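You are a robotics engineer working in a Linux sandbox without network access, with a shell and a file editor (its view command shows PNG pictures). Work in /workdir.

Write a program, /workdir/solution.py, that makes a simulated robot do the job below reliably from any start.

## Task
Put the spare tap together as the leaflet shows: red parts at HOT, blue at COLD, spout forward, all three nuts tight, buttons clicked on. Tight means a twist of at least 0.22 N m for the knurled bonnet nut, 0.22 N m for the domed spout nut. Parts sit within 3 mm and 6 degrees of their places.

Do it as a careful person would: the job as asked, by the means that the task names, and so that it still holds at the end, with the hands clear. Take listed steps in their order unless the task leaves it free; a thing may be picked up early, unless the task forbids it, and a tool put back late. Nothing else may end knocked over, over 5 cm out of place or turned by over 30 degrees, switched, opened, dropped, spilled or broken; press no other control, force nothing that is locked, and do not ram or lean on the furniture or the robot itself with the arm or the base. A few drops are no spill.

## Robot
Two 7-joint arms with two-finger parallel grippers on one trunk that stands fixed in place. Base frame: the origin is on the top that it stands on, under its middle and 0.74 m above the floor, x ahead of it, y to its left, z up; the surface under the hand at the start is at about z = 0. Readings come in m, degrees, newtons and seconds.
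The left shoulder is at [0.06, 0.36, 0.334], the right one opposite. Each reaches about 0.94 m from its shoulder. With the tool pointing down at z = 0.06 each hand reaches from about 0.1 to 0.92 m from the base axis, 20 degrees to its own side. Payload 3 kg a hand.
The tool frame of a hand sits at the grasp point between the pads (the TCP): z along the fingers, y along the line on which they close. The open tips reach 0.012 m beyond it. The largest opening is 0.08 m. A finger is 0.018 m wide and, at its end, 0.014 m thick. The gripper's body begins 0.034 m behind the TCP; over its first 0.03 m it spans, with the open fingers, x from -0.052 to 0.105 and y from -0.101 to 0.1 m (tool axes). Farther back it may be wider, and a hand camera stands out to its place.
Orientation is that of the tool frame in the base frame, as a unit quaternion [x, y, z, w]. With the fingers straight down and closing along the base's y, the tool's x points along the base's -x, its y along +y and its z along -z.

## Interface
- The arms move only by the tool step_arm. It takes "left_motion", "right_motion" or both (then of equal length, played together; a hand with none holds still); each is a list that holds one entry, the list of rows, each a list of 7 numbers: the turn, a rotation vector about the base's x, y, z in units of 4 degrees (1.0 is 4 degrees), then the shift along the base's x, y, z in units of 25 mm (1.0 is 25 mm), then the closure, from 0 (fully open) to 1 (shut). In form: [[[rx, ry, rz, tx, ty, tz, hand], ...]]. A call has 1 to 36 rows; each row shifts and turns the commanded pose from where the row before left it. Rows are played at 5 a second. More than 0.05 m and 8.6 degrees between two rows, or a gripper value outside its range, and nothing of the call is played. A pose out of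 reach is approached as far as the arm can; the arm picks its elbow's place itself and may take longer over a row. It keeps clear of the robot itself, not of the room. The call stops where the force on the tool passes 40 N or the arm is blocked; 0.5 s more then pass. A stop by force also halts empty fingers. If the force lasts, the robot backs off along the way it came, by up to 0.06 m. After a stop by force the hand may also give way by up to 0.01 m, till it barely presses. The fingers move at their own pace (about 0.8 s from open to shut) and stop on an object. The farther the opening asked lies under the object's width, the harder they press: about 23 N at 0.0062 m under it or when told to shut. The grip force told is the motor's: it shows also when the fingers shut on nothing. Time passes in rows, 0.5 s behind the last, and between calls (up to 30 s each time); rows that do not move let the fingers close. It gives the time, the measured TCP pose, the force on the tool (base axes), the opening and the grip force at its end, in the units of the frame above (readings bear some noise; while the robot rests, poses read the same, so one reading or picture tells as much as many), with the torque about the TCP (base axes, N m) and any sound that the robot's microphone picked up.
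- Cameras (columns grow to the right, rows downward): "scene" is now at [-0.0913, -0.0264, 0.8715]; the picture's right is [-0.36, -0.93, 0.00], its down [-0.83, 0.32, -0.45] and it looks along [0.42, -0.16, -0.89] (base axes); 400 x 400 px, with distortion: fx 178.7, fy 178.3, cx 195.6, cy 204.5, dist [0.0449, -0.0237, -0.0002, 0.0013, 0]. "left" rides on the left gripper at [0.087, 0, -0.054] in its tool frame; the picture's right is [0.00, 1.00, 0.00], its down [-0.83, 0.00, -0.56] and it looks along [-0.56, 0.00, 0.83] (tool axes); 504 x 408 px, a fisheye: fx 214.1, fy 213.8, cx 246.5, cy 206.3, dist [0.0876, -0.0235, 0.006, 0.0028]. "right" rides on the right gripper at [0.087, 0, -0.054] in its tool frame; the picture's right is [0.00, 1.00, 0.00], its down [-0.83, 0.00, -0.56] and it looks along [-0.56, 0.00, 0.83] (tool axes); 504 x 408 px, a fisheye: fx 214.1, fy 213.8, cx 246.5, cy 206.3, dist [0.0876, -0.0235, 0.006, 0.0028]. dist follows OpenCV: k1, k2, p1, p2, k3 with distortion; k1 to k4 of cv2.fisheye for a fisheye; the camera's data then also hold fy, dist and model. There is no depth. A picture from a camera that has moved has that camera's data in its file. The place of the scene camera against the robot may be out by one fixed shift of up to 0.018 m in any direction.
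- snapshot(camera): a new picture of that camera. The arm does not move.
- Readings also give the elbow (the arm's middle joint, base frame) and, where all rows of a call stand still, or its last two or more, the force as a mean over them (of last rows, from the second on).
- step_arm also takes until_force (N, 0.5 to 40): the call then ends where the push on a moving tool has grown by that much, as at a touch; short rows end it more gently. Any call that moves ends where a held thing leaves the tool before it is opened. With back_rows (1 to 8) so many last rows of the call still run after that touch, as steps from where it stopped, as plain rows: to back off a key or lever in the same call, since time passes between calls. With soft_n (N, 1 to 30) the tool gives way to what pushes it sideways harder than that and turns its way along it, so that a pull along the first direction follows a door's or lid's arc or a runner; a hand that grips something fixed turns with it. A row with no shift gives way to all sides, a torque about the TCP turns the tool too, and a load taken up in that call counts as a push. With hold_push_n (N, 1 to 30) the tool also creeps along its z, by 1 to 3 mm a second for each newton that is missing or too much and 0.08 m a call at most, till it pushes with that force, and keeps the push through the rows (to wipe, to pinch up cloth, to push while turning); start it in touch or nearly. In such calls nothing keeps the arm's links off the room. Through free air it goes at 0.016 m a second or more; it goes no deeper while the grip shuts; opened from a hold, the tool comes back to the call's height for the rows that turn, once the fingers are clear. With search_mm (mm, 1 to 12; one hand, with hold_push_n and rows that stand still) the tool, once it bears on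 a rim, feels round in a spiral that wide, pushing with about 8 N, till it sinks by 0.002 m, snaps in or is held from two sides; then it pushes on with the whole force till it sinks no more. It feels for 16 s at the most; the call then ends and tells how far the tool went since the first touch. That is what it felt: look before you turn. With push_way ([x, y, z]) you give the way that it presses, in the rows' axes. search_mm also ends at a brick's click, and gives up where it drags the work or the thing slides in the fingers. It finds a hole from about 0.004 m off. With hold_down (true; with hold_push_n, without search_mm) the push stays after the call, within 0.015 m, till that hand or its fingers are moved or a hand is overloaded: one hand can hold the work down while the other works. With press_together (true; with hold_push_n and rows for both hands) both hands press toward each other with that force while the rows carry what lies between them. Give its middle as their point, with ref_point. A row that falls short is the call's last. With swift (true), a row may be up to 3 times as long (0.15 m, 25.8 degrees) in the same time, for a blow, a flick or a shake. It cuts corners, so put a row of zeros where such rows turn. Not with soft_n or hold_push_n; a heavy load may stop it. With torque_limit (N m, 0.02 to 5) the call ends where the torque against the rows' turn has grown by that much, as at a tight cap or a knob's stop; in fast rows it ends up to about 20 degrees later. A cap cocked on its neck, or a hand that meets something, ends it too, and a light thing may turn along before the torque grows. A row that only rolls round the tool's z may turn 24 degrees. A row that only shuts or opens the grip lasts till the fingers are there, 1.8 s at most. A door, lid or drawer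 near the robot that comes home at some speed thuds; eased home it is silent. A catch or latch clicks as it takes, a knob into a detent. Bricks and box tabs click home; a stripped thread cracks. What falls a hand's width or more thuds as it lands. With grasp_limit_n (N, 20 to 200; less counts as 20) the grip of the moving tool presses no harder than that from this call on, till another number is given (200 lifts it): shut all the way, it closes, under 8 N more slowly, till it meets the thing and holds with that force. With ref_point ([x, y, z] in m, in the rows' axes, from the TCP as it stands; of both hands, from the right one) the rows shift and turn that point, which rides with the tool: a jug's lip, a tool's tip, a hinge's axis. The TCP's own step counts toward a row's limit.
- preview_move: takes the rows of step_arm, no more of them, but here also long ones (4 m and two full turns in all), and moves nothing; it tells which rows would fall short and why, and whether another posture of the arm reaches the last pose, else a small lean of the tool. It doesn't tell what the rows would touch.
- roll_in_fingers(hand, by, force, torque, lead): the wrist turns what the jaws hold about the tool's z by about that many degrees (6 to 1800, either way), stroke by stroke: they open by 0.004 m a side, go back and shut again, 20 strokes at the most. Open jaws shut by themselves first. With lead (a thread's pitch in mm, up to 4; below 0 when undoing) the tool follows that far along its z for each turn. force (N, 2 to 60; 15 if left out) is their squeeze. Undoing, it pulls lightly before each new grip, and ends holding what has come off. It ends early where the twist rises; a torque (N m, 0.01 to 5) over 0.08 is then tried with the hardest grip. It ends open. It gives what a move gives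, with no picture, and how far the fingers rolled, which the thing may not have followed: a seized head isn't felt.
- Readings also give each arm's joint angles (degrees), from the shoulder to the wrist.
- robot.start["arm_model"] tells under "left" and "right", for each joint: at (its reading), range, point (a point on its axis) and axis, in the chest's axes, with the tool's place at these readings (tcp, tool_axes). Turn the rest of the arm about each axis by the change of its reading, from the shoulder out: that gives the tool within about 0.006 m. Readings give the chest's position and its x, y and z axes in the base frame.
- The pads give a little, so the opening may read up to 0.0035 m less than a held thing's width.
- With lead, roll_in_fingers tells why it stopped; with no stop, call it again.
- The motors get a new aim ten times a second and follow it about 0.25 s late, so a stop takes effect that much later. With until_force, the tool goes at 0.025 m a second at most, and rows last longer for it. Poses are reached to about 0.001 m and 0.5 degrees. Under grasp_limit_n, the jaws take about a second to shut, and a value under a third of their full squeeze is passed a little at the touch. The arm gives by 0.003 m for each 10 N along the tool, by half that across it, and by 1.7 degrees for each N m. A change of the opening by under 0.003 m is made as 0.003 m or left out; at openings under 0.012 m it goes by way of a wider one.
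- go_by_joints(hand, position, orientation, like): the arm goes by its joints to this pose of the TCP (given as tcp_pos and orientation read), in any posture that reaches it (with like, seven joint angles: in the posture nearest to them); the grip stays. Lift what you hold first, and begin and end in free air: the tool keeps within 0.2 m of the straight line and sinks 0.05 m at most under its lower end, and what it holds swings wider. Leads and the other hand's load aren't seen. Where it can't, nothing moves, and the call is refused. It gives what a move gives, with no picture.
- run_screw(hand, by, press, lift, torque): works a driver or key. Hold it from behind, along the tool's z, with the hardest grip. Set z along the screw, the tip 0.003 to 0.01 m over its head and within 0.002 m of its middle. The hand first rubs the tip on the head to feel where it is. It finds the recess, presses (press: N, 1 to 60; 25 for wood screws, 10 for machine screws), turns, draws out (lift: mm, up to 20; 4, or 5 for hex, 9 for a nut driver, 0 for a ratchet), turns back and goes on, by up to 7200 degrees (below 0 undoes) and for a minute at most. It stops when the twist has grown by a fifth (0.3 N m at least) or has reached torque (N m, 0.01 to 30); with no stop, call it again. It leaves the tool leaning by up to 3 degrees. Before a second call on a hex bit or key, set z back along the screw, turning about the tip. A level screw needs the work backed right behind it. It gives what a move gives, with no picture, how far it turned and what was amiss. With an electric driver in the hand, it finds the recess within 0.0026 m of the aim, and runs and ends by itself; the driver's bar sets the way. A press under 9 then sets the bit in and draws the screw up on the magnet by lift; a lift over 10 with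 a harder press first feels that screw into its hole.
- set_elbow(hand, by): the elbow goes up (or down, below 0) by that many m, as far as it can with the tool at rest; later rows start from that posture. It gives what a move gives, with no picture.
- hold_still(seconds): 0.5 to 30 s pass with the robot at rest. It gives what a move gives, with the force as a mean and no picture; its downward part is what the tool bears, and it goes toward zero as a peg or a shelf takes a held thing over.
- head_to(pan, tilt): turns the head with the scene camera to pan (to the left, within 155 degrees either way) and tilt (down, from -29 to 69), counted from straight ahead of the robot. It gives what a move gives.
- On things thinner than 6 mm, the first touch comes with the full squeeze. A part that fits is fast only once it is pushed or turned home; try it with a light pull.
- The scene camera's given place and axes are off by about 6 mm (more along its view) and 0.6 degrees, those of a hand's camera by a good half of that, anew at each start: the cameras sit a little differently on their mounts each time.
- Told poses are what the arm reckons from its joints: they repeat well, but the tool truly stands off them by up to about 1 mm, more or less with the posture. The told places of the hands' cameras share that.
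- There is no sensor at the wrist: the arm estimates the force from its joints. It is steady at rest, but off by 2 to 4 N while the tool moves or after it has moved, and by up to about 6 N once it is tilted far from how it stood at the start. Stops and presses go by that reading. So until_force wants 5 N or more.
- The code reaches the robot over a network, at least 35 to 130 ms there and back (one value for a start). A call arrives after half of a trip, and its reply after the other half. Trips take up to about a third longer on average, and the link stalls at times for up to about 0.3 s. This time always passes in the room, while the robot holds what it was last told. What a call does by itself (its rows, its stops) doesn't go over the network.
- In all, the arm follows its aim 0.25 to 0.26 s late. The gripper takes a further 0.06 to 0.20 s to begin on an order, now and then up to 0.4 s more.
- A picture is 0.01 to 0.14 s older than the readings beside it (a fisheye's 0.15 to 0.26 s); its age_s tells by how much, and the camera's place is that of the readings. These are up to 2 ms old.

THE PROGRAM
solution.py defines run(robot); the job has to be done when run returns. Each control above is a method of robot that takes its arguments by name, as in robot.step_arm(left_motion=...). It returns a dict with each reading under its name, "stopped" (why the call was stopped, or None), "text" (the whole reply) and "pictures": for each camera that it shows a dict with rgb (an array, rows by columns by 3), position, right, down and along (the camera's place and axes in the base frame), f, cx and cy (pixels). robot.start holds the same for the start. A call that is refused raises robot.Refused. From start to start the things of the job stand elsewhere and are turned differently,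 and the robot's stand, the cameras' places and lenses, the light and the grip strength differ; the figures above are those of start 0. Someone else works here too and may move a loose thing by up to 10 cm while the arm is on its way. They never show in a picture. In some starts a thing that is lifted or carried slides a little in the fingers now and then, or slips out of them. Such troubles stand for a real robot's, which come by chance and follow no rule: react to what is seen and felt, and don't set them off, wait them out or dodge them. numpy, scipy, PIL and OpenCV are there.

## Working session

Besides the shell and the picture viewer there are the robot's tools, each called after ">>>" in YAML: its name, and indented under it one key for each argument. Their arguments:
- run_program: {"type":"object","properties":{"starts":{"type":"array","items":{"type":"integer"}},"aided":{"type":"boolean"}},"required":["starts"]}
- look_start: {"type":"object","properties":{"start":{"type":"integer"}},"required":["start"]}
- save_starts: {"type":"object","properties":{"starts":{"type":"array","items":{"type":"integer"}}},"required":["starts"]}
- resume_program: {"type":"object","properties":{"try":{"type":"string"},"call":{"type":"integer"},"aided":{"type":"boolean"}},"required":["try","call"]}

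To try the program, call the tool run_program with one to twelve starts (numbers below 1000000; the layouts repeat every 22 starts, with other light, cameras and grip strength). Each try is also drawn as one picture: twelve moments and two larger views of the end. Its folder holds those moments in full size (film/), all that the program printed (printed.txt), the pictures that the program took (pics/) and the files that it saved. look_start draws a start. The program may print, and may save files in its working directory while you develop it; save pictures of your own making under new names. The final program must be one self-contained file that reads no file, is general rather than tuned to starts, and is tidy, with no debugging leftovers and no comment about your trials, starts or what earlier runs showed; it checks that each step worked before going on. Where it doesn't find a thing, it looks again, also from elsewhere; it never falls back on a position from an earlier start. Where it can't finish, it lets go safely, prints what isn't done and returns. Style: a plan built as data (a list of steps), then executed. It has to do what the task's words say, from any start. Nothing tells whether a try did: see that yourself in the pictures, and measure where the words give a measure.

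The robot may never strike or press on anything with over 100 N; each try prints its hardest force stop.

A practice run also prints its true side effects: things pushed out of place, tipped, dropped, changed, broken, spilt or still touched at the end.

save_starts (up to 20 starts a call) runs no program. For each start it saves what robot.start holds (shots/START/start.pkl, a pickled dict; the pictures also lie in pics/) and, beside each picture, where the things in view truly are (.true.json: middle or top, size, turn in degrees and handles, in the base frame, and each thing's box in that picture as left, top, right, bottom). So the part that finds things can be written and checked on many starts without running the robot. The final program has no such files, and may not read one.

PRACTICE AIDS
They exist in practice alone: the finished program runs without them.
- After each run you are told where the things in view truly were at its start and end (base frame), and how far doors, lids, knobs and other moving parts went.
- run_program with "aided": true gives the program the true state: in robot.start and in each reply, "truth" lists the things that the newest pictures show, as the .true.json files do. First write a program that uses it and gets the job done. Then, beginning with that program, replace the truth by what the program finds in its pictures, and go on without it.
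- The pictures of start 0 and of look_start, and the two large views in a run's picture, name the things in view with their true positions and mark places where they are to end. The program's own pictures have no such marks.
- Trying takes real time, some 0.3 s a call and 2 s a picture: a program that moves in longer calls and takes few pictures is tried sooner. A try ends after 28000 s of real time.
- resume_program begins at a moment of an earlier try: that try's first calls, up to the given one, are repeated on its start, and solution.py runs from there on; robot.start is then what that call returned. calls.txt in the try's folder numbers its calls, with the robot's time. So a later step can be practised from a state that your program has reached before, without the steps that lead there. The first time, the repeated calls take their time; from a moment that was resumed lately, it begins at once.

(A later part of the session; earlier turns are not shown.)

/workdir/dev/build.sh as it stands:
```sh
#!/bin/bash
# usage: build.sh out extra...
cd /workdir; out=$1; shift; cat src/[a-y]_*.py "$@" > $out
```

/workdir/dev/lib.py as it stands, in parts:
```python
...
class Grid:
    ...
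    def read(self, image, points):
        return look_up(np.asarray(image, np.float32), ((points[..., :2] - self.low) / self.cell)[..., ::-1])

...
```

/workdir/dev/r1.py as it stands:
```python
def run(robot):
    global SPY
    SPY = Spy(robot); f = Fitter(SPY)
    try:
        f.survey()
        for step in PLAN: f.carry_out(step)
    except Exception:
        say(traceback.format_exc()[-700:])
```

```bash
cd /workdir; cat src/c_tap.py src/c_tz_room.py src/d_parts.py src/e_spout.py; cat dev/data.py dev/cam.py
```

```text
# ---------------------------------------------------------------- the tap

TABLE = Grid((-0.04, -0.78), (0.76, 0.38), 2 * MM)
PORTS = {"hot": vec(0, 0.102, 0.0615), "cold": vec(0, -0.102, 0.0615), "post": vec(0, 0, 0.1032)}
PORT_RADIUS = 0.0127
TAP_BRASS = Shape([((0, 102, 50), (0, 102, 61.4), 12.7), ((0, -102, 50), (0, -102, 61.4), 12.7),
                   ((0, 0, 50), (0, 0, 103.1), 12.35)])
FIXED = 1e-7    # the spread of a parameter that a fit is to leave alone


def find_tap(views):
    """The tap's rough frame (x away from the labels, y towards HOT), or None."""
    grid = TABLE
    evidence = {}
    for z in {port[2] for port in PORTS.values()}:
        total, weights = 0, 1.0
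        for view in views:
            layer = Layer(view, grid, z)
            metal = brass(layer.rgb)
            weight = layer.weight * (layer.mean(layer.shown, 0, 0.018) > 0.95)
            ring = layer.mean(metal, 0.009, 0.013) - layer.mean(metal, 0.016, 0.020)
            total, weights = total + weight * (ring + layer.circle(PORT_RADIUS)) / 2, weights + weight
        evidence[z] = total / weights
    headings = [turn("z", yaw) for yaw in np.arange(0, 180, 0.5)]
    posts = grid.peaks(evidence[PORTS["post"][2]], 0.01, 0.1)[:12]
    frames = [Pose(vec(*xy, 0), heading) for _, xy in posts for heading in headings]
    if not frames:
        return None
    scores = np.mean([grid.read(evidence[port[2]], np.array([frame @ port for frame in frames]))
                      for port in PORTS.values()], axis=0)
    if scores.max() < 0.3:
        return None
    best = frames[int(scores.argmax())]
    label = box_points((-0.046, 0.088, 0.03), (-0.036, 0.115, 0.03), 2 * MM)

    def labels_fit(frame):
        return sum((colour(rgb) * shown).sum() for view in views for colour, side in ((red, 1), (blue, -1))
                   for rgb, shown in [view.colours(frame @ (label * (1, side, 1)))])
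    return max((best, best @ Pose(np.zeros(3), turn("z", 180))), key=labels_fit)


def calibrate(views, tap, doubt):
    """Fit one camera's offset and the tap's frame to the brass ports; also gives the share that fits."""
    correction = np.zeros(6)
    spread = [0.005] * 3 + [0.01] * 3 + [doubt, doubt, FIXED, FIXED, FIXED, 4 * doubt]
    for reach in (8, 5, 3, 2, 1.5, 1.5):
        for view in views:
            view.correct(correction)
        edges = [find_edges(view, TAP_BRASS, tap, reach, creases=False, tone=yellowness) for view in views]
        weights = np.concatenate([e.weights for e in edges])

        def misses(change):
            for view in views:
                view.correct(correction + change[:6])
            return np.concatenate([e.misses(tap.nudged(change[6:])) for e in edges])
        change = robust_fit(misses, weights, spread, reach / 4)
        share = float(np.mean(weights * (np.abs(misses(change)) < 0.8)))
        correction, tap = correction + change[:6], tap.nudged(change[6:])
    return correction, tap, share


def white_balance(views, tap):
    """Gains that make the tap's chrome deck a light neutral grey."""
    deck = tap @ np.array([(x, y, 0.05) for x in (-0.015, 0, 0.015) for y in (-0.07, -0.055, 0.055, 0.07)])
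    colours = np.concatenate([rgb[shown] for view in views for rgb, shown in [view.colours(deck)]])
    return 185 / np.median(colours[colours[:, 1] >= np.median(colours[:, 1])], axis=0)

# ---------------------------------------------------------------- the things that stand about

SPOUT_REST = ((-113, -36, 0), (113, 36, 14)), ((-102, -16, 14), (-64, 16, 46)), ((64, -16, 14), (102, 16, 46))
CARTRIDGE_HOLDER = (((-80, -20, 0), (80, 20, 13)),)
LEAFLET_SLOPE, LEAFLET_HEIGHT = 2.0, 0.27


def fused(layers, images):
    weights = [layer.weight * layer.shown for layer in layers]
    return (sum(w * image for w, image in zip(weights, images)) / (sum(weights) + 0.2)).astype(np.float32)


def wood(rgb):
    r, g, b = np.moveaxis(rgb, -1, 0) + 6
    return ramp(r / b, 1.15, 1.5) * ramp(r / g, 1.05, 1.2)


def paper(rgb):
    r, g, b = np.moveaxis(rgb, -1, 0) + 6
    return ramp(b / r, 1.3, 1.17) * ramp(g / r, 0.84, 0.9) * ramp(g / r, 1.17, 1.1)


def find_board(views, grid, boxes, known):
    """The frame of a wooden board, whose first box is its plate, or None."""
    half = vec(*boxes[0][1]) * MM
    layers = [Layer(view, grid, half[2]) for view in views]
    brown = fused(layers, [wood(layer.rgb) for layer in layers]) * ~known
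    edge = [fused(layers, [layer.edge[k] for layer in layers]) for k in (0, 1)]
    steps = np.arange(-int(length(half) / grid.cell) - 2, int(length(half) / grid.cell) + 3) * grid.cell
    x, y = np.meshgrid(steps, steps, indexing="ij")

    def mean(image, kernel):
        return cv2.filter2D(image, -1, (kernel / kernel.sum()).astype(np.float32))
    best = 0.15, None
    for yaw in range(0, 180, 3):
        cos, sin = turn("z", yaw)[:2, 0]
        along, across = x * cos + y * sin, y * cos - x * sin
        facing = edge[0] * (cos * cos - sin * sin) + edge[1] * 2 * sin * cos
        sides = [-mean(facing, (abs(along) < half[0]) * ramp(abs(across - side * half[1]), 0.004, 0.001)) for side in (1, -1)]
        ends = mean(facing, (abs(across) < half[1]) * ramp(abs(abs(along) - half[0]), 0.004, 0.001))
        plate = (abs(along) < half[0]) & (abs(across) < half[1])
        round_it = (abs(along) < half[0] + 0.01) & (abs(across) < half[1] + 0.01) & ~plate
        score = np.cbrt(np.prod(np.clip([*sides, ends], 0, 1), axis=0)) * mean(brown, plate) ** 2 * (1.2 - mean(brown, round_it))
        if score.max() > best[0]:
            best = score.max(), Pose(vec(*grid.xy.reshape(-1, 2)[score.argmax()], 0), turn("z", yaw))
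    return best[1]


def leaflet_heights(views, grid, known):
    """Heights of the leaflets: sheets that lean back from a straight white edge on the table."""
    def cells(span):
        return round(span / grid.cell)
    layers = [Layer(view, grid, 0.0) for view in views]
    tone = fused(layers, [whiteness(layer.rgb) - 4 for layer in layers])
    white = fused(layers, [paper(layer.rgb) for layer in layers])
    rise = np.roll(tone, -cells(0.004), 0) - np.roll(tone, cells(0.004), 0)
    edge = (rise > 0.18) & (np.roll(white, -cells(0.004), 0) > 0.75)
    edge = ndimage.binary_opening(ndimage.maximum_filter(edge, (3, 1)), np.ones((1, cells(0.05))))
    sheet = ndimage.uniform_filter(white, (cells(0.1), cells(0.02)))
    foot = edge & (np.roll(sheet, -cells(0.05), 0) > 0.45) & ~known
    foot = ndimage.binary_dilation(foot, np.ones((1, cells(0.02))))
    behind = np.cumsum(np.cumsum(foot, axis=0) > 0, axis=0) * grid.cell
    return np.minimum(behind * LEAFLET_SLOPE, LEAFLET_HEIGHT)


def clutter(views, grid):
    """From 0 to 1, how much each cell differs from the bare surface round it."""
    layers = [Layer(view, grid, 0.006) for view in views]
    picture = np.dstack([fused(layers, [layer.rgb[..., k] for layer in layers]) for k in range(3)]).clip(0, 255)
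    change = np.log(picture + 20) - np.log(cv2.medianBlur(picture.astype(np.uint8), 41) + 20.0)
    return ramp(np.abs(change).mean(-1) + np.ptp(change, axis=-1), 0.3, 0.5)
# ---------------------------------------------------------------- the small parts

@dataclass(frozen=True)
class Look:
    """What stands out of a part in a picture: a face, by its tone and that much contrast, and marks.

    A mark is (tone, height, band of radii, band to compare it with, contrast between the two), in mm.
    """
    face: Shape
    tone: object
    contrast: float
    marks: tuple


@dataclass(frozen=True)
class Grip:
    """The fingertips' height over the part's foot, the width there, the squeeze and the most lean."""
    height: float
    width: float
    squeeze: float = 200.0
    lean: float = 30.0


@dataclass(frozen=True, eq=False)
class Kind:
    name: str
    shape: Shape
    grip: Grip
    look: Look

    @property
    def height(self):
        return self.shape.skin[:, 2].max()

    @property
    def radius(self):
        return max(radius for _, _, radius in self.shape.pieces)


@dataclass(eq=False)
class Sighting:
    kind: Kind
    pose: Pose
    score: float


def cartridge(name, colour):
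    shape = Shape.turned([(0, 14, 8.5), (14, 16.5, 12.1), (16.5, 58.6, 4.4)])
    marks = (colour, 15, (0, 11), (18, 22), 0.6), (colour, 55, (0, 3), (18, 22), 0.5)
    return Kind(name, shape, Grip(0.042, 0.009), Look(shape, colour, 0.4, marks))


def button(name, colour):
    shape = Shape.turned([(0, 9.2, 8.6)])
    return Kind(name, shape, Grip(0.002, 0.018), Look(shape, colour, 0.4, ((colour, 7, (0, 7), (11, 14), 0.6),)))


SEAT = Kind("rubber seat", Shape.turned([(0, 11, 8.7)], [(11, 3.8)]), Grip(0.006, 0.0175, squeeze=20),
            Look(Shape.turned([(0, 11, 8.7)]), darkness, 0.25, ((darkness, 8, (3, 8), (11, 15), 0.45),)))
RED_CARTRIDGE, BLUE_CARTRIDGE = cartridge("red cartridge", red), cartridge("blue cartridge", blue)
BONNET_NUT = Kind("bonnet nut", Shape.turned([(0, 15, 16.8)], [(15, 6.7)]), Grip(0.009, 0.035, lean=0),
                  Look(Shape.turned([(14.5, 15, 16.8)], [(15, 6.7)]), whiteness, 0.3,
                       ((whiteness, 15, (9, 15), (20, 24), 0.45), (whiteness, 15, (8, 11), (0, 4), 0.7))))
KNOB = Kind("knob", Shape.turned([(0, 5, 20.4), (5, 29.4, 22.4)], [(31.9, 4.4)]), Grip(0.014, 0.046),
            Look(Shape.turned([(4, 30, 21.5)], [(31.9, 4.4)]), whiteness, 0.07,
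                 ((whiteness, 28, (7, 17), (28, 33), 0.15), (whiteness, 32, (6, 12), (0, 2.5), 0.4))))
RED_BUTTON, BLUE_BUTTON = button("red button", red), button("blue button", blue)
DIVERTER = Kind("diverter", Shape.turned([(0, 21, 7.3), (21, 33, 3.9)]), Grip(0.025, 0.008),
                Look(Shape.turned([(16, 21, 7.3)]), brass, 0.1,
                     ((brass, 19, (3, 7), (12, 16), 0.2), (whiteness, 33, (0, 3), (6, 9), 0.4))))
RING = Kind("bearing ring", Shape.turned([(0, 7, 18.9)], [(0, 13.4), (7, 13.4)]), Grip(0.001, 0.038),
            Look(Shape.turned([(5, 7, 18.9)], [(5, 13.4), (7, 13.4)]), whiteness, 0.3,
                 ((whiteness, 7, (14.5, 18), (21, 25), 0.45), (whiteness, 7, (14.5, 18), (7, 11), 0.45))))
DOMED_NUT = Kind("domed nut", Shape.turned([(0, 19.5, 19), (19.5, 22.7, 17.2)]), Grip(0.004, 0.038, lean=0),
                 Look(Shape.turned([(22, 22.7, 17.2)]), whiteness, 0.3,
                      ((whiteness, 22, (0, 6), (22, 26), 0.45), (whiteness, 22, (11, 16), (20, 24), 0.45))))
KINDS = (SEAT, RED_CARTRIDGE, BLUE_CARTRIDGE, BONNET_NUT, KNOB, RED_BUTTON, BLUE_BUTTON, DIVERTER, RING, DOMED_NUT)
ON_A_LEVEL = [0.003, 0.003] + [FIXED] * 4


def mark_maps(views, kinds, grid, foot=0.0):
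    """For each kind, how well its marks show over each cell, from 0 to 1."""
    sums = {mark: np.zeros((2,) + grid.shape) for kind in kinds for mark in kind.look.marks}
    for view, height in itertools.product(views, {mark[1] for mark in sums}):
        layer = Layer(view, grid, foot + height * MM)
        weight = layer.weight * (layer.mean(layer.shown, 0, 0.02) > 0.97)
        for mark in (mark for mark in sums if mark[1] == height):
            tone, _, inside, outside, contrast = mark
            image = tone(layer.rgb)
            step = layer.mean(image, *vec(*inside) * MM) - layer.mean(image, *vec(*outside) * MM)
            sums[mark] += weight * np.tanh(step / contrast), weight
    return {kind: np.prod([np.maximum(sums[mark][0], 0) / (sums[mark][1] + 0.5) for mark in kind.look.marks], axis=0) ** (1 / len(kind.look.marks))
            for kind in kinds}


def stands_out(views, kind, pose):
    return float(silhouette(views, kind.look.face, pose, kind.look.tone, kind.look.contrast)[0])


def overlap(one, other):
    return length((one.pose.p - other.pose.p)[:2]) < 0.8 * (one.kind.radius + other.kind.radius)


def sight_parts(views, grid, known):
    """The small parts that stand on the table, outside the known cells; the best seen first."""
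    found = []
    for kind, marks in mark_maps(views, KINDS, grid).items():
        for score, xy in grid.peaks(marks * ~known, 0.012, 0.4)[:8]:
            near = nearest_views(views, vec(*xy, 0), 4)
            if near:
                pose, _ = fit_pose(near, kind.shape, Pose(vec(*xy, 0)), ON_A_LEVEL, (3, 2, 1.5))
                found.append(Sighting(kind, pose, score * stands_out(near, kind, pose)))
    kept = []
    for seen in sorted(found, key=lambda seen: -seen.score):
        if seen.score > 0.3 and not any(overlap(seen, other) for other in kept):
            kept.append(seen)
    return kept
# ---------------------------------------------------------------- finding the spout

SPOUT_SHAPE = Shape([((0, 0, 0), (0, 0, 30.5), 18.8), ((16, 0, 15), (156, 0, 60), 8), ((156, 0, 60), (163, 0, 55.3), 8),
                     ((163, 0, 55.3), (166.4, 0, 44.7), 8), ((166.4, 0, 44.7), (168.4, 0, 31), 9.5)],
                    [((0, 0, 0), 13.3), ((0, 0, 30.5), 13.3)])
SPOUT = Kind("spout", SPOUT_SHAPE, Grip(0.0, 0.016), None)
TUBE_ROOT, TUBE_END = SPOUT_SHAPE.pieces[1][:2]
TUBE_WAY = unit(TUBE_END - TUBE_ROOT)


def stripes(views, grid, known, count):
    """Pale stripes as wide as the spout's tube, each as (middle, direction)."""
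    best, headings = np.zeros(grid.shape), np.zeros(grid.shape)
    steps = np.arange(-0.056, 0.057, grid.cell)
    x, y = np.meshgrid(steps, steps, indexing="ij")
    for z in (0.015, 0.03, 0.045, 0.06):
        layers = [Layer(view, grid, z) for view in views]
        tone = fused(layers, [whiteness(layer.rgb) - 4 for layer in layers])
        for heading in np.radians(np.arange(0, 180, 6)):
            along, across = x * np.cos(heading) + y * np.sin(heading), y * np.cos(heading) - x * np.sin(heading)

            def band(start, offset, half):
                kernel = (np.abs(along - start - 0.025) <= 0.025) * ramp(np.abs(across - offset), half + MM, half - MM)
                return cv2.filter2D(tone, -1, (kernel / kernel.sum()).astype(np.float32))
            score = np.min([band(start, 0, 0.005) - np.maximum(band(start, -0.013, 0.003), band(start, 0.013, 0.003))
                            for start in (-0.05, 0.0)], axis=0)
            headings, best = np.where(score > best, heading, headings), np.maximum(score, best)
    for _, xy in grid.peaks(best * ~known, 0.04, 0.05)[:count]:
        heading = headings[grid.cells(xy)]
        yield vec(*xy, 0), vec(np.cos(heading), np.sin(heading), 0)


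def tube_in_space(views, middle, way):
    """Two points on the axis of the tube whose stripe was seen here."""
    stations, aside, heights = np.linspace(-0.04, 0.04, 9), np.arange(-0.018, 0.019, 1.5 * MM), np.arange(0.006, 0.08, 3 * MM)
    s, l, z = np.meshgrid(stations, aside, heights, indexing="ij")
    points = middle + s[..., None] * way + l[..., None] * np.cross(UP, way) + z[..., None] * UP
    score = np.zeros(s.shape)
    for view in views:
        normal = unit(np.cross(way, points - view.pose.p))
        rgb, shown = view.colours(points + np.multiply.outer(vec(-10, 10, -5.5, -2, 2, 5.5) * MM, normal))
        tone = whiteness(rgb)
        score += shown.all(0) * np.clip(tone[2:].mean(0) - tone[:2].mean(0), -0.2, 0.8)
    l0, z0, l1, z1 = np.indices(s.shape[1:] * 2).reshape(4, -1)
    total = sum(score[k, np.rint(l0 + (l1 - l0) * f).astype(int), np.rint(z0 + (z1 - z0) * f).astype(int)]
                for k, f in enumerate(np.linspace(0, 1, len(stations))))
    k = int(total.argmax())
    return points[0, l0[k], z0[k]], points[-1, l1[k], z1[k]]


def gleam(views, pose, shifts=((0, 0, 0),)):
    """How well the spout's skin is pale wherever it mirrors the ceiling, for each shift of the pose."""
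    groups = np.minimum(SPOUT_SHAPE.owner, 2)
    total, count = np.zeros((3, len(shifts))), np.full((3, len(shifts)), 1.0)
    for view in views:
        eye = pose.local(view.pose.p)
        sight = unit(eye - SPOUT_SHAPE.skin)
        facing = (sight * SPOUT_SHAPE.normals).sum(1)
        mirrored = (2 * facing[:, None] * SPOUT_SHAPE.normals - sight) @ pose.R[2]
        bright = np.flatnonzero((facing > 0.3) & (mirrored > 0.1))
        bright = bright[~SPOUT_SHAPE.hides(eye, SPOUT_SHAPE.skin[bright])]
        rgb, shown = view.colours(pose @ SPOUT_SHAPE.skin[bright] + np.asarray(shifts)[:, None])
        weights = (groups[bright] == np.arange(3)[:, None]) * facing[bright]
        total += weights @ (shown * paper(rgb) * ramp(rgb[..., 1], 60, 100)).T
        count += weights @ shown.T
    return (total / count).mean(0)


def fit_spout(views, pose, reaches=(4, 2.5, 1.5, 1.5)):
    """The pose drawn onto the edges, and how well it then fits."""
    pose, share = fit_pose(views, SPOUT_SHAPE, pose, [0.005] * 3 + [0.15] * 3, reaches)
    return Sighting(SPOUT, pose, share * float(gleam(views, pose)[0]))


def find_spout(views, grid, known):
    """A sighting of the spout in any attitude, or None."""
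    found = []
    for middle, way in stripes(views, grid, known, 2):
        near = nearest_views(views, middle + 0.03 * UP, 5)
        if len(near) < 2:
            continue
        a, b = tube_in_space(near, middle, way)
        guesses = []
        for axis, roll in itertools.product((unit(b - a), unit(a - b)), range(0, 360, 15)):
            R = turn(axis, roll) @ Rotation.align_vectors([axis, UP], [TUBE_WAY, UP], [1e4, 1])[0].as_matrix()
            pose = Pose((a + b) / 2 - R @ (TUBE_ROOT + TUBE_END) / 2, R)
            shifts = np.outer(np.arange(-0.04, 0.041, 2 * MM), axis)
            scores = gleam(near, pose, shifts) * (silhouette(near, SPOUT_SHAPE, pose, whiteness, 0.25, shifts) + 0.3)
            guesses.append((scores.max(), pose + shifts[scores.argmax()]))
        guesses.sort(key=lambda guess: -guess[0])
        found += [fit_spout(near, pose) for _, pose in guesses[:5]]
    return max((seen for seen in found if seen.score > 0.2), key=lambda seen: seen.score, default=None)
import sys; sys.path.insert(0,'/workdir/dev')
from lib import *; import pickle, glob, time, cam, re
np.set_printoptions(precision=2,suppress=True,linewidth=200)
def load():
    D={}
    for f in sorted(glob.glob('/workdir/runs/*/data.pkl')):
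        D[int(re.search(r'start(\d+)',f).group(1))]=pickle.load(open(f,'rb'))
    return dict(sorted(D.items()))
def draw(view,shape,pose,half=60,scale=4,**kw):
    c=view.project(pose@np.mean([(a+b)/2 for a,b,r in shape.pieces],0))
    M=np.array([[scale,0,(half-c[0])*scale],[0,scale,(half-c[1])*scale]],float)
    im=cv2.warpAffine(view.rgb,M,(2*half*scale,2*half*scale),flags=cv2.INTER_CUBIC).clip(0,255).astype(np.uint8)
    P,_=shape.outline(pose.local(view.pose.p),**kw)
    for u,v in (view.project(pose@P)-c+half)*scale:
        cv2.circle(im,(int(u*16),int(v*16)),12,(255,0,255),-1,cv2.LINE_AA,4)
    return im[::-1,::-1].copy()
def scene(s,D=None):
    d=(D or load())[s]; f=f'/workdir/dev/cal{s}.pkl'
    import os
    if os.path.exists(f): C=pickle.load(open(f,'rb'))
    else:
        C={}
        for side in ('right','left'):
            V=[View(c,c['p'],0.08,np.zeros(6),1.0) for c in d['shots'] if c['tag'] in('calib','survey','close') and c['side']==side and (c['tag']=='calib' or length(c['position'][:2]-d['tap'][0][:2])<0.25)]
            cor,tap,sh=calibrate(V,Pose(*d['tap']),0.005); C[side]=(cor,tap.p,tap.R,sh,white_balance(V,tap))
        pickle.dump(C,open(f,'wb'))
    V=[]
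    for c in d['shots']:
        v=View(c,c['p'],c['opening'],C[c['side']][0],C[c['side']][4]); v.tag=c['tag']; v.side=c['side']; v.name=c.get('name'); v.centre=c.get('centre'); V.append(v)
    return V,Pose(*C['right'][1:3]),d['truth'],C
def flat(v,x,y,z,half,res):
    n=int(round(half/res)); g=np.arange(-n,n+1)*res; X,Y=np.meshgrid(x-g,y-g,indexing='ij')
    return v.colours(np.stack([X,Y,np.full_like(X,z)],-1))[0].clip(0,255).astype(np.uint8)
import numpy as np, cv2, json
def basis(c): return np.array([c['right'], c['down'], c['along']], float)
def project(c, P):
    Q = (np.asarray(P, float) - c['position']) @ basis(c).T
    k = c['dist']
    if c['model'] == 'fisheye':
        r = np.hypot(Q[..., 0], Q[..., 1]) + 1e-12
        t = np.arctan2(r, Q[..., 2]); t2 = t * t
        s = t * (1 + t2 * (k[0] + t2 * (k[1] + t2 * (k[2] + t2 * k[3])))) / r
        x, y = Q[..., 0] * s, Q[..., 1] * s
    else:
        a, b = Q[..., 0] / Q[..., 2], Q[..., 1] / Q[..., 2]; r2 = a * a + b * b
        s = 1 + r2 * (k[0] + r2 * (k[1] + r2 * k[4]))
        x = a * s + 2 * k[2] * a * b + k[3] * (r2 + 2 * a * a); y = b * s + k[2] * (r2 + 2 * b * b) + 2 * k[3] * a * b
    return np.stack([c['cx'] + c['f'] * x, c['cy'] + c['fy'] * y], -1)
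def ray(c, uv):
    uv = np.asarray(uv, float); k = c['dist']
    x, y = (uv[..., 0] - c['cx']) / c['f'], (uv[..., 1] - c['cy']) / c['fy']
    d = np.hypot(x, y) + 1e-12; t = d.copy()
    for _ in range(12):
        t2 = t * t; t = d / (1 + t2 * (k[0] + t2 * (k[1] + t2 * (k[2] + t2 * k[3]))))
    return np.stack([np.sin(t) * x / d, np.sin(t) * y / d, np.cos(t)], -1) @ basis(c)
def hit(c, uv, z):
    d = ray(c, uv); return c['position'] + d * ((z - c['position'][2]) / d[..., 2])[..., None]
def tri(cs, uvs):
    A = np.zeros((3, 3)); b = np.zeros(3)
    for c, uv in zip(cs, uvs):
        d = ray(c, uv); M = np.eye(3) - np.outer(d, d); A += M; b += M @ c['position']
    return np.linalg.solve(A, b)
def sample(c, P, interp=cv2.INTER_CUBIC):
    uv = project(c, P).astype(np.float32)
    return cv2.remap(c['rgb'], uv[..., 0], uv[..., 1], interp)
def ortho(c, x, y, z, half, res):
    n = int(round(half / res)); g = np.arange(-n, n + 1) * res
    X, Y = np.meshgrid(x - g, y - g, indexing='ij')
    return sample(c, np.stack([X, Y, np.full_like(X, z)], -1))
def facing(c, P, half, res, up=(0, 0, 1), vertical=False):
    P = np.asarray(P, float); d = P - c['position']
    if vertical: d[2] = 0
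    d /= np.linalg.norm(d); r = np.cross(d, up); r /= np.linalg.norm(r); u = np.cross(r, d)
    n = int(round(half / res)); g = np.arange(-n, n + 1) * res
    return sample(c, P + g[None, :, None] * r - g[:, None, None] * u)
def grid(im, res, step=0.01):
    im = im.copy(); n = im.shape[0] // 2; s = step / res
    for i in range(-20, 21):
        v = int(round(n + i * s))
        if 0 <= v < im.shape[0]:
            im[v, :8] = (255, 255, 0); im[:8, v] = (255, 255, 0); im[v, n-1:n+2] = (255, 0, 255); im[n-1:n+2, v] = (255, 0, 255)
    return im
def mosaic(ims, w, path):
    ims = list(ims); H = max(i.shape[0] for i in ims); W = max(i.shape[1] for i in ims)
    ims = [cv2.copyMakeBorder(np.ascontiguousarray(i), 0, H - i.shape[0], 0, W - i.shape[1], cv2.BORDER_CONSTANT) for i in ims]
    while len(ims) % w: ims.append(np.zeros_like(ims[0]))
    cv2.imwrite(path, np.vstack([np.hstack(ims[i:i + w]) for i in range(0, len(ims), w)])[..., ::-1])
```

View /workdir/start0/pics/000_scene.png

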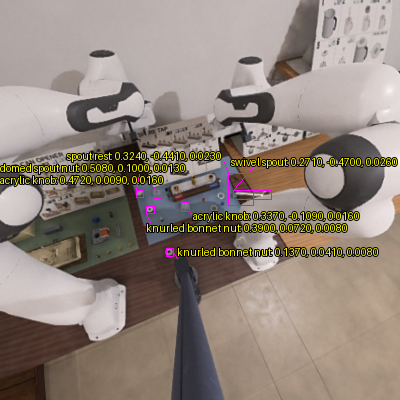

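```bash
cd /workdir; dev/build.sh solution.py dev/log.py dev/r1.py; dev/build.sh dev/lib.py; python -c "import ast;ast.parse(open('solution.py').read())"
```

```text
(no output)
```

>>> run_program:
  starts: [0,7]
  aided: true

```text
start 0: the program ran to its end; ended at 15 s after 7 calls; force stops 0; side effects: none; picture: runs/021_start0/film.png
truly, at the start (base frame, m): rubber valve seat middle [0.482, -0.047, 0.006], turned -71.0 degrees; red cartridge middle [0.293, 0.118, 0.03], turned 88.0 degrees; acrylic knob middle [0.337, -0.109, 0.016], turned 72.0 degrees; rubber valve seat middle [0.202, -0.261, 0.006], turned -80.0 degrees; blue cartridge middle [0.215, -0.056, 0.03], turned -138.0 degrees; acrylic knob middle [0.472, 0.009, 0.016], turned -86.0 degrees; spray diverter middle [0.31, 0.028, 0.017], turned 42.0 degrees; nylon bearing ring middle [0.333, -0.32, 0.004], turned -1.0 degrees; nylon bearing ring middle [0.274, -0.253, 0.004], turned -93.0 degrees; swivel spout middle [0.271, -0.47, 0.026], turned 159.0 degrees; knurled bonnet nut middle [0.137, 0.041, 0.008], turned 160.0 degrees; red index button middle [0.346, -0.222, 0.005], turned -19.0 degrees; knurled bonnet nut middle [0.39, 0.072, 0.008], turned 140.0 degrees; blue index button middle [0.285, -0.308, 0.005], turned -122.0 degrees; domed spout nut middle [0.508, 0.1, 0.013], turned -67.0 degrees; spout rest middle [0.324, -0.441, 0.023], turned -95.0 degrees
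truly, at the end (base frame, m): rubber valve seat middle [0.482, -0.047, 0.006], turned -71.0 degrees; red cartridge middle [0.293, 0.118, 0.03], turned 88.0 degrees; acrylic knob middle [0.337, -0.109, 0.016], turned 72.0 degrees; rubber valve seat middle [0.202, -0.261, 0.006], turned -80.0 degrees; blue cartridge middle [0.215, -0.056, 0.03], turned -138.0 degrees; acrylic knob middle [0.472, 0.009, 0.016], turned -86.0 degrees; spray diverter middle [0.31, 0.028, 0.017], turned 42.0 degrees; nylon bearing ring middle [0.333, -0.32, 0.004], turned -1.0 degrees; nylon bearing ring middle [0.274, -0.253, 0.004], turned -93.0 degrees; swivel spout middle [0.271, -0.47, 0.026], turned 159.0 degrees; knurled bonnet nut middle [0.137, 0.041, 0.008], turned 160.0 degrees; red index button middle [0.346, -0.222, 0.005], turned -19.0 degrees; knurled bonnet nut middle [0.39, 0.072, 0.008], turned 140.0 degrees; blue index button middle [0.285, -0.308, 0.005], turned -122.0 degrees; domed spout nut middle [0.508, 0.1, 0.013], turned -67.0 degrees; micro switch block middle [0.435, 0.27, 0.012], turned -90.0 degrees
[7 15s] ^^
  File "solution.py", line 1660, in new
    try: r = old(*a, **k)
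             ~~~^^^^^^^^^
  File "solution.py", line 1159, in survey
    views = self.sweep(shift)
  File "solution.py", line 1660, in new
    try: r = old(*a, **k)
             ~~~^^^^^^^^^
  File "solution.py", line 1152, in sweep
    views[arm].append(arm.look())
                      ~~~~~~~~^^
  File "solution.py", line 1662, in new
    if after: after(r, *a, **k)
              ~~~~~^^^^^^^^^^^^
  File "solution.py", line 1669, in _look
    with open('shots.pkl', 'ab') as f: pickle.dump(c, f)
                                       ~~~~~~~~~~~^^^^^^
AttributeError: Can't get local object 'Spy.__getattr__.<locals>.call'

start 7: the program ran to its end; ended at 15 s after 7 calls; force stops 0; side effects: none; picture: runs/021_start7/film.png
truly, at the start (base frame, m): rubber valve seat middle [0.283, 0.109, 0.006], turned 93.0 degrees; red cartridge middle [0.11, -0.142, 0.03], turned 47.0 degrees; acrylic knob middle [0.321, 0.18, 0.016], turned 14.0 degrees; rubber valve seat middle [0.347, -0.151, 0.006], turned 78.0 degrees; blue cartridge middle [0.215, 0.059, 0.03], turned -149.0 degrees; acrylic knob middle [0.322, 0.055, 0.016], turned 109.0 degrees; spray diverter middle [0.34, -0.118, 0.017], turned 91.0 degrees; nylon bearing ring middle [0.244, -0.206, 0.004], turned 109.0 degrees; nylon bearing ring middle [0.312, -0.224, 0.004], turned 94.0 degrees; swivel spout middle [0.253, -0.364, 0.03], turned 48.0 degrees; knurled bonnet nut middle [0.144, 0.095, 0.008], turned -17.0 degrees; red index button middle [0.303, -0.311, 0.005], turned -55.0 degrees; knurled bonnet nut middle [0.447, 0.031, 0.008], turned -125.0 degrees; blue index button middle [0.359, -0.379, 0.005], turned -126.0 degrees; domed spout nut middle [0.458, 0.115, 0.013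], turned 27.0 degrees; tap leaflet middle [0.609, -0.153, 0.133], turned -93.0 degrees
truly, at the end (base frame, m): rubber valve seat middle [0.283, 0.109, 0.006], turned 93.0 degrees; red cartridge middle [0.11, -0.142, 0.03], turned 47.0 degrees; acrylic knob middle [0.321, 0.18, 0.016], turned 14.0 degrees; rubber valve seat middle [0.347, -0.151, 0.006], turned 78.0 degrees; blue cartridge middle [0.215, 0.059, 0.03], turned -149.0 degrees; acrylic knob middle [0.322, 0.055, 0.016], turned 109.0 degrees; spray diverter middle [0.34, -0.118, 0.017], turned 91.0 degrees; nylon bearing ring middle [0.244, -0.206, 0.004], turned 109.0 degrees; nylon bearing ring middle [0.312, -0.224, 0.004], turned 94.0 degrees; swivel spout middle [0.253, -0.364, 0.03], turned 48.0 degrees; knurled bonnet nut middle [0.144, 0.095, 0.008], turned -17.0 degrees; red index button middle [0.303, -0.311, 0.005], turned -55.0 degrees; knurled bonnet nut middle [0.447, 0.031, 0.008], turned -125.0 degrees; blue index button middle [0.359, -0.379, 0.005], turned -126.0 degrees; domed spout nut middle [0.458, 0.115, 0.013], turned 27.0 degrees; micro switch block middle [0.435, 0.27, 0.012], turned -90.0 degrees
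[7 14s] ^^
  File "solution.py", line 1660, in new
    try: r = old(*a, **k)
             ~~~^^^^^^^^^
  File "solution.py", line 1159, in survey
    views = self.sweep(shift)
  File "solution.py", line 1660, in new
    try: r = old(*a, **k)
             ~~~^^^^^^^^^
  File "solution.py", line 1152, in sweep
    views[arm].append(arm.look())
                      ~~~~~~~~^^
  File "solution.py", line 1662, in new
    if after: after(r, *a, **k)
              ~~~~~^^^^^^^^^^^^
  File "solution.py", line 1669, in _look
    with open('shots.pkl', 'ab') as f: pickle.dump(c, f)
                                       ~~~~~~~~~~~^^^^^^
AttributeError: Can't get local object 'Spy.__getattr__.<locals>.call'
```

```bash
cd /workdir; sed -i "s/s.n = 0$/s.n = 0; s.step = None/" dev/log.py; sed -i 's/say(traceback.format_exc()\[-700:\])/say(brief())/' dev/r1.py; cat >> dev/log.py <<'E'
def brief():
    import sys
    t, e, tb = sys.exc_info()
    return f'{t.__name__}: {e} @ ' + ' > '.join(f'{f.name}:{f.lineno}' for f in traceback.extract_tb(tb) if f.name not in ('new', 'run'))
E
dev/build.sh solution.py dev/log.py dev/r1.py
```

```text
(no output)
```

>>> run_program:
  starts: [0,7]
  aided: true

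```text
start 0: the program ran to its end; ended at 313 s after 194 calls; force stops 0; side effects: faucet seat cold is still touched; picture: runs/022_start0/film.png
truly, at the start (base frame, m): rubber valve seat middle [0.482, -0.047, 0.006], turned -71.0 degrees; red cartridge middle [0.293, 0.118, 0.03], turned 88.0 degrees; acrylic knob middle [0.337, -0.109, 0.016], turned 72.0 degrees; rubber valve seat middle [0.202, -0.261, 0.006], turned -80.0 degrees; blue cartridge middle [0.215, -0.056, 0.03], turned -138.0 degrees; acrylic knob middle [0.472, 0.009, 0.016], turned -86.0 degrees; spray diverter middle [0.31, 0.028, 0.017], turned 42.0 degrees; nylon bearing ring middle [0.333, -0.32, 0.004], turned -1.0 degrees; nylon bearing ring middle [0.274, -0.253, 0.004], turned -93.0 degrees; swivel spout middle [0.271, -0.47, 0.026], turned 159.0 degrees; knurled bonnet nut middle [0.137, 0.041, 0.008], turned 160.0 degrees; red index button middle [0.346, -0.222, 0.005], turned -19.0 degrees; knurled bonnet nut middle [0.39, 0.072, 0.008], turned 140.0 degrees; blue index button middle [0.285, -0.308, 0.005], turned -122.0 degrees; domed spout nut middle [0.508, 0.1, 0.013], turned -67.0 degrees; spout rest middle [0.324, -0.441, 0.023], turned -95.0 degrees
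truly, at the end (base frame, m): red cartridge middle [0.293, 0.118, 0.03], turned 88.0 degrees; acrylic knob middle [0.337, -0.109, 0.016], turned 72.0 degrees; rubber valve seat middle [0.44, -0.094, 0.068], turned -12.0 degrees; blue cartridge middle [0.215, -0.056, 0.03], turned -138.0 degrees; acrylic knob middle [0.441, -0.581, 0.016], turned -86.0 degrees; spray diverter middle [0.31, 0.028, 0.017], turned 42.0 degrees; nylon bearing ring middle [0.333, -0.32, 0.004], turned -1.0 degrees; nylon bearing ring middle [0.274, -0.253, 0.004], turned -93.0 degrees; swivel spout middle [0.271, -0.47, 0.026], turned 159.0 degrees; knurled bonnet nut middle [0.137, 0.041, 0.008], turned 160.0 degrees; red index button middle [0.346, -0.222, 0.005], turned -19.0 degrees; knurled bonnet nut middle [0.39, 0.072, 0.008], turned 140.0 degrees; blue index button middle [0.285, -0.308, 0.005], turned -122.0 degrees; domed spout nut middle [0.508, 0.1, 0.013], turned -67.0 degrees; tap leaflet middle [0.618, -0.195, 0.133], turned -91.0 degrees; cartridge holder middle [0.25, -0.07, 0.007], turned -90.0 degrees
[81 119s] tap [ 440.2 -199.9   -0. ] 0.0 [array([-1.6,  2.4,  2.8,  3.4,  3.2,  1.3]), array([-1.6,  1.9,  4.8,  1.1,  1.8,  4.2])]
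[81 119s] spout:0.31(237,-549) bonnet nut:0.91(137,41) bonnet nut:0.90(390,72) bearing ring:0.89(274,-253) bearing ring:0.89(333,-320) knob:0.87(337,-109) domed nut:0.87(508,100) red cartridge:0.85(293,118) knob:0.80(473,9) red button:0.77(346,-222) blue button:0.77(285,-308) rubber seat:0.76(202,-262) blue cartridge:0.75(215,-57) rubber seat:0.62(483,-47) rubber seat:0.42(337,355) rubber seat:0.36(321,-401) domed nut:0.31(318,330)
[81 119s] STEP 0 rubber seat at HOT
[95 168s]   close rubber seat [ 201.7 -261.5] left lean15 None
[95 168s]   scan [ 201.7 -261.5    5.3]
[124 208s]   close rubber seat [ 146.9 -197.4] left lean15 0.47 moved [2.  4.2] true-est [-2.  -3.8  0. ] tilt 0/0
[134 220s]    held true-est [-0.8 -3.6  0.2] tilt 0/0 op14.0
[140 233s]   set aside rubber seat [380.4  -0.1  -0. ]
[146 249s]   close knob [472.7   9.3] right lean10 0.76 moved [ 0.  -0.3] true-est [-0.7 -0.  -0. ] tilt 0/0
[154 258s]    held true-est [ 0.2  0.3 -0.4] tilt 0/0 op45.2
[161 274s]   set aside knob [ 440.7 -580.7    0. ]
[161 274s]   scan [472.7   9.3  15. ]
[177 295s]   close rubber seat [384.5  -1.6] right lean0 0.72 moved [-0.3 -3. ] true-est [-0.2  2.6  0. ] tilt 0/0
[187 306s]    held true-est [-0.4  4.1  0.3] tilt 0/0 op14.4
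[191 309s]    held true-est [ 1.2  3.8 -0. ] tilt 0/0 op14.4
[191 309s]   port [-0.1 -0.2]
[194 313s] Trouble: the rubber seat at HOT does not go in @ carry_out:1591 > lower:1553

start 7: the program ran to its end; ended at 256 s after 168 calls; force stops 0; side effects: faucet seat hot is still touched; picture: runs/022_start7/film.png
truly, at the start (base frame, m): rubber valve seat middle [0.283, 0.109, 0.006], turned 93.0 degrees; red cartridge middle [0.11, -0.142, 0.03], turned 47.0 degrees; acrylic knob middle [0.321, 0.18, 0.016], turned 14.0 degrees; rubber valve seat middle [0.347, -0.151, 0.006], turned 78.0 degrees; blue cartridge middle [0.215, 0.059, 0.03], turned -149.0 degrees; acrylic knob middle [0.322, 0.055, 0.016], turned 109.0 degrees; spray diverter middle [0.34, -0.118, 0.017], turned 91.0 degrees; nylon bearing ring middle [0.244, -0.206, 0.004], turned 109.0 degrees; nylon bearing ring middle [0.312, -0.224, 0.004], turned 94.0 degrees; swivel spout middle [0.253, -0.364, 0.03], turned 48.0 degrees; knurled bonnet nut middle [0.144, 0.095, 0.008], turned -17.0 degrees; red index button middle [0.303, -0.311, 0.005], turned -55.0 degrees; knurled bonnet nut middle [0.447, 0.031, 0.008], turned -125.0 degrees; blue index button middle [0.359, -0.379, 0.005], turned -126.0 degrees; domed spout nut middle [0.458, 0.115, 0.013], turned 27.0 degrees; tap leaflet middle [0.609, -0.153, 0.133], turned -93.0 degrees
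truly, at the end (base frame, m): rubber valve seat middle [0.438, -0.098, 0.066], turned 32.0 degrees; red cartridge middle [0.11, -0.142, 0.03], turned 47.0 degrees; acrylic knob middle [0.321, 0.18, 0.016], turned 14.0 degrees; rubber valve seat middle [0.347, -0.151, 0.006], turned 78.0 degrees; blue cartridge middle [0.215, 0.059, 0.03], turned -149.0 degrees; acrylic knob middle [0.322, 0.055, 0.016], turned 109.0 degrees; spray diverter middle [0.34, -0.118, 0.017], turned 91.0 degrees; nylon bearing ring middle [0.244, -0.206, 0.004], turned 109.0 degrees; nylon bearing ring middle [0.312, -0.224, 0.004], turned 94.0 degrees; swivel spout middle [0.253, -0.364, 0.03], turned 48.0 degrees; knurled bonnet nut middle [0.144, 0.095, 0.008], turned -17.0 degrees; red index button middle [0.303, -0.311, 0.005], turned -55.0 degrees; knurled bonnet nut middle [0.447, 0.031, 0.008], turned -125.0 degrees; blue index button middle [0.359, -0.379, 0.005], turned -126.0 degrees; domed spout nut middle [0.458, 0.115, 0.013], turned 27.0 degrees; tap leaflet middle [0.609, -0.153, 0.133], turned -93.0 degrees
[81 118s] tap [ 438.4 -200.1    0. ] 0.03 [array([2.3, 1.5, 2.4, 1.1, 5. , 3.4]), array([  2.6,   0.3,   5.3, -10.1,   1.9,  -0.1])]
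[81 118s] spout:0.24(193,-307) knob:0.95(321,180) bonnet nut:0.94(143,95) bonnet nut:0.90(445,30) rubber seat:0.88(345,-151) bearing ring:0.88(310,-224) rubber seat:0.87(282,108) knob:0.87(321,54) domed nut:0.83(457,114) blue cartridge:0.83(214,59) bearing ring:0.76(242,-207) red button:0.72(301,-311) red cartridge:0.71(108,-144) blue button:0.67(358,-380) diverter:0.67(338,-118) rubber seat:0.37(341,355) rubber seat:0.35(412,-404) diverter:0.31(243,360) domed nut:0.31(319,331)
[81 118s] STEP 0 rubber seat at HOT
[86 158s]   close rubber seat [ 345.3 -151.3] right lean15 None
[86 158s]   scan [ 345.3 -151.3    5.3]
[102 176s]   close rubber seat [ 344.5 -150.6] right lean15 None
[102 176s]   scan [ 344.5 -150.6    5.3]
[118 194s]   close rubber seat [ 344.7 -150.4] right lean15 None
[118 194s]   scan [ 344.7 -150.4    5.3]
[134 212s]   close rubber seat [ 346.3 -151.1] right lean15 None
[134 212s]   scan [ 346.3 -151.1    5.3]
[151 235s]   close rubber seat [282.2 108.2] right lean0 0.82 moved [2.1 1. ] true-est [-1.3 -0.2 -0. ] tilt 0/0
[161 246s]    held true-est [-0.8 -0.3 -0. ] tilt 0/0 op14.6
[165 251s]    held true-est [-2.  -0.1 -0.2] tilt 1/0 op14.6
[165 251s]   port [0. 0.]
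[168 256s] Trouble: the rubber seat at HOT does not go in @ carry_out:1591 > lower:1553
```

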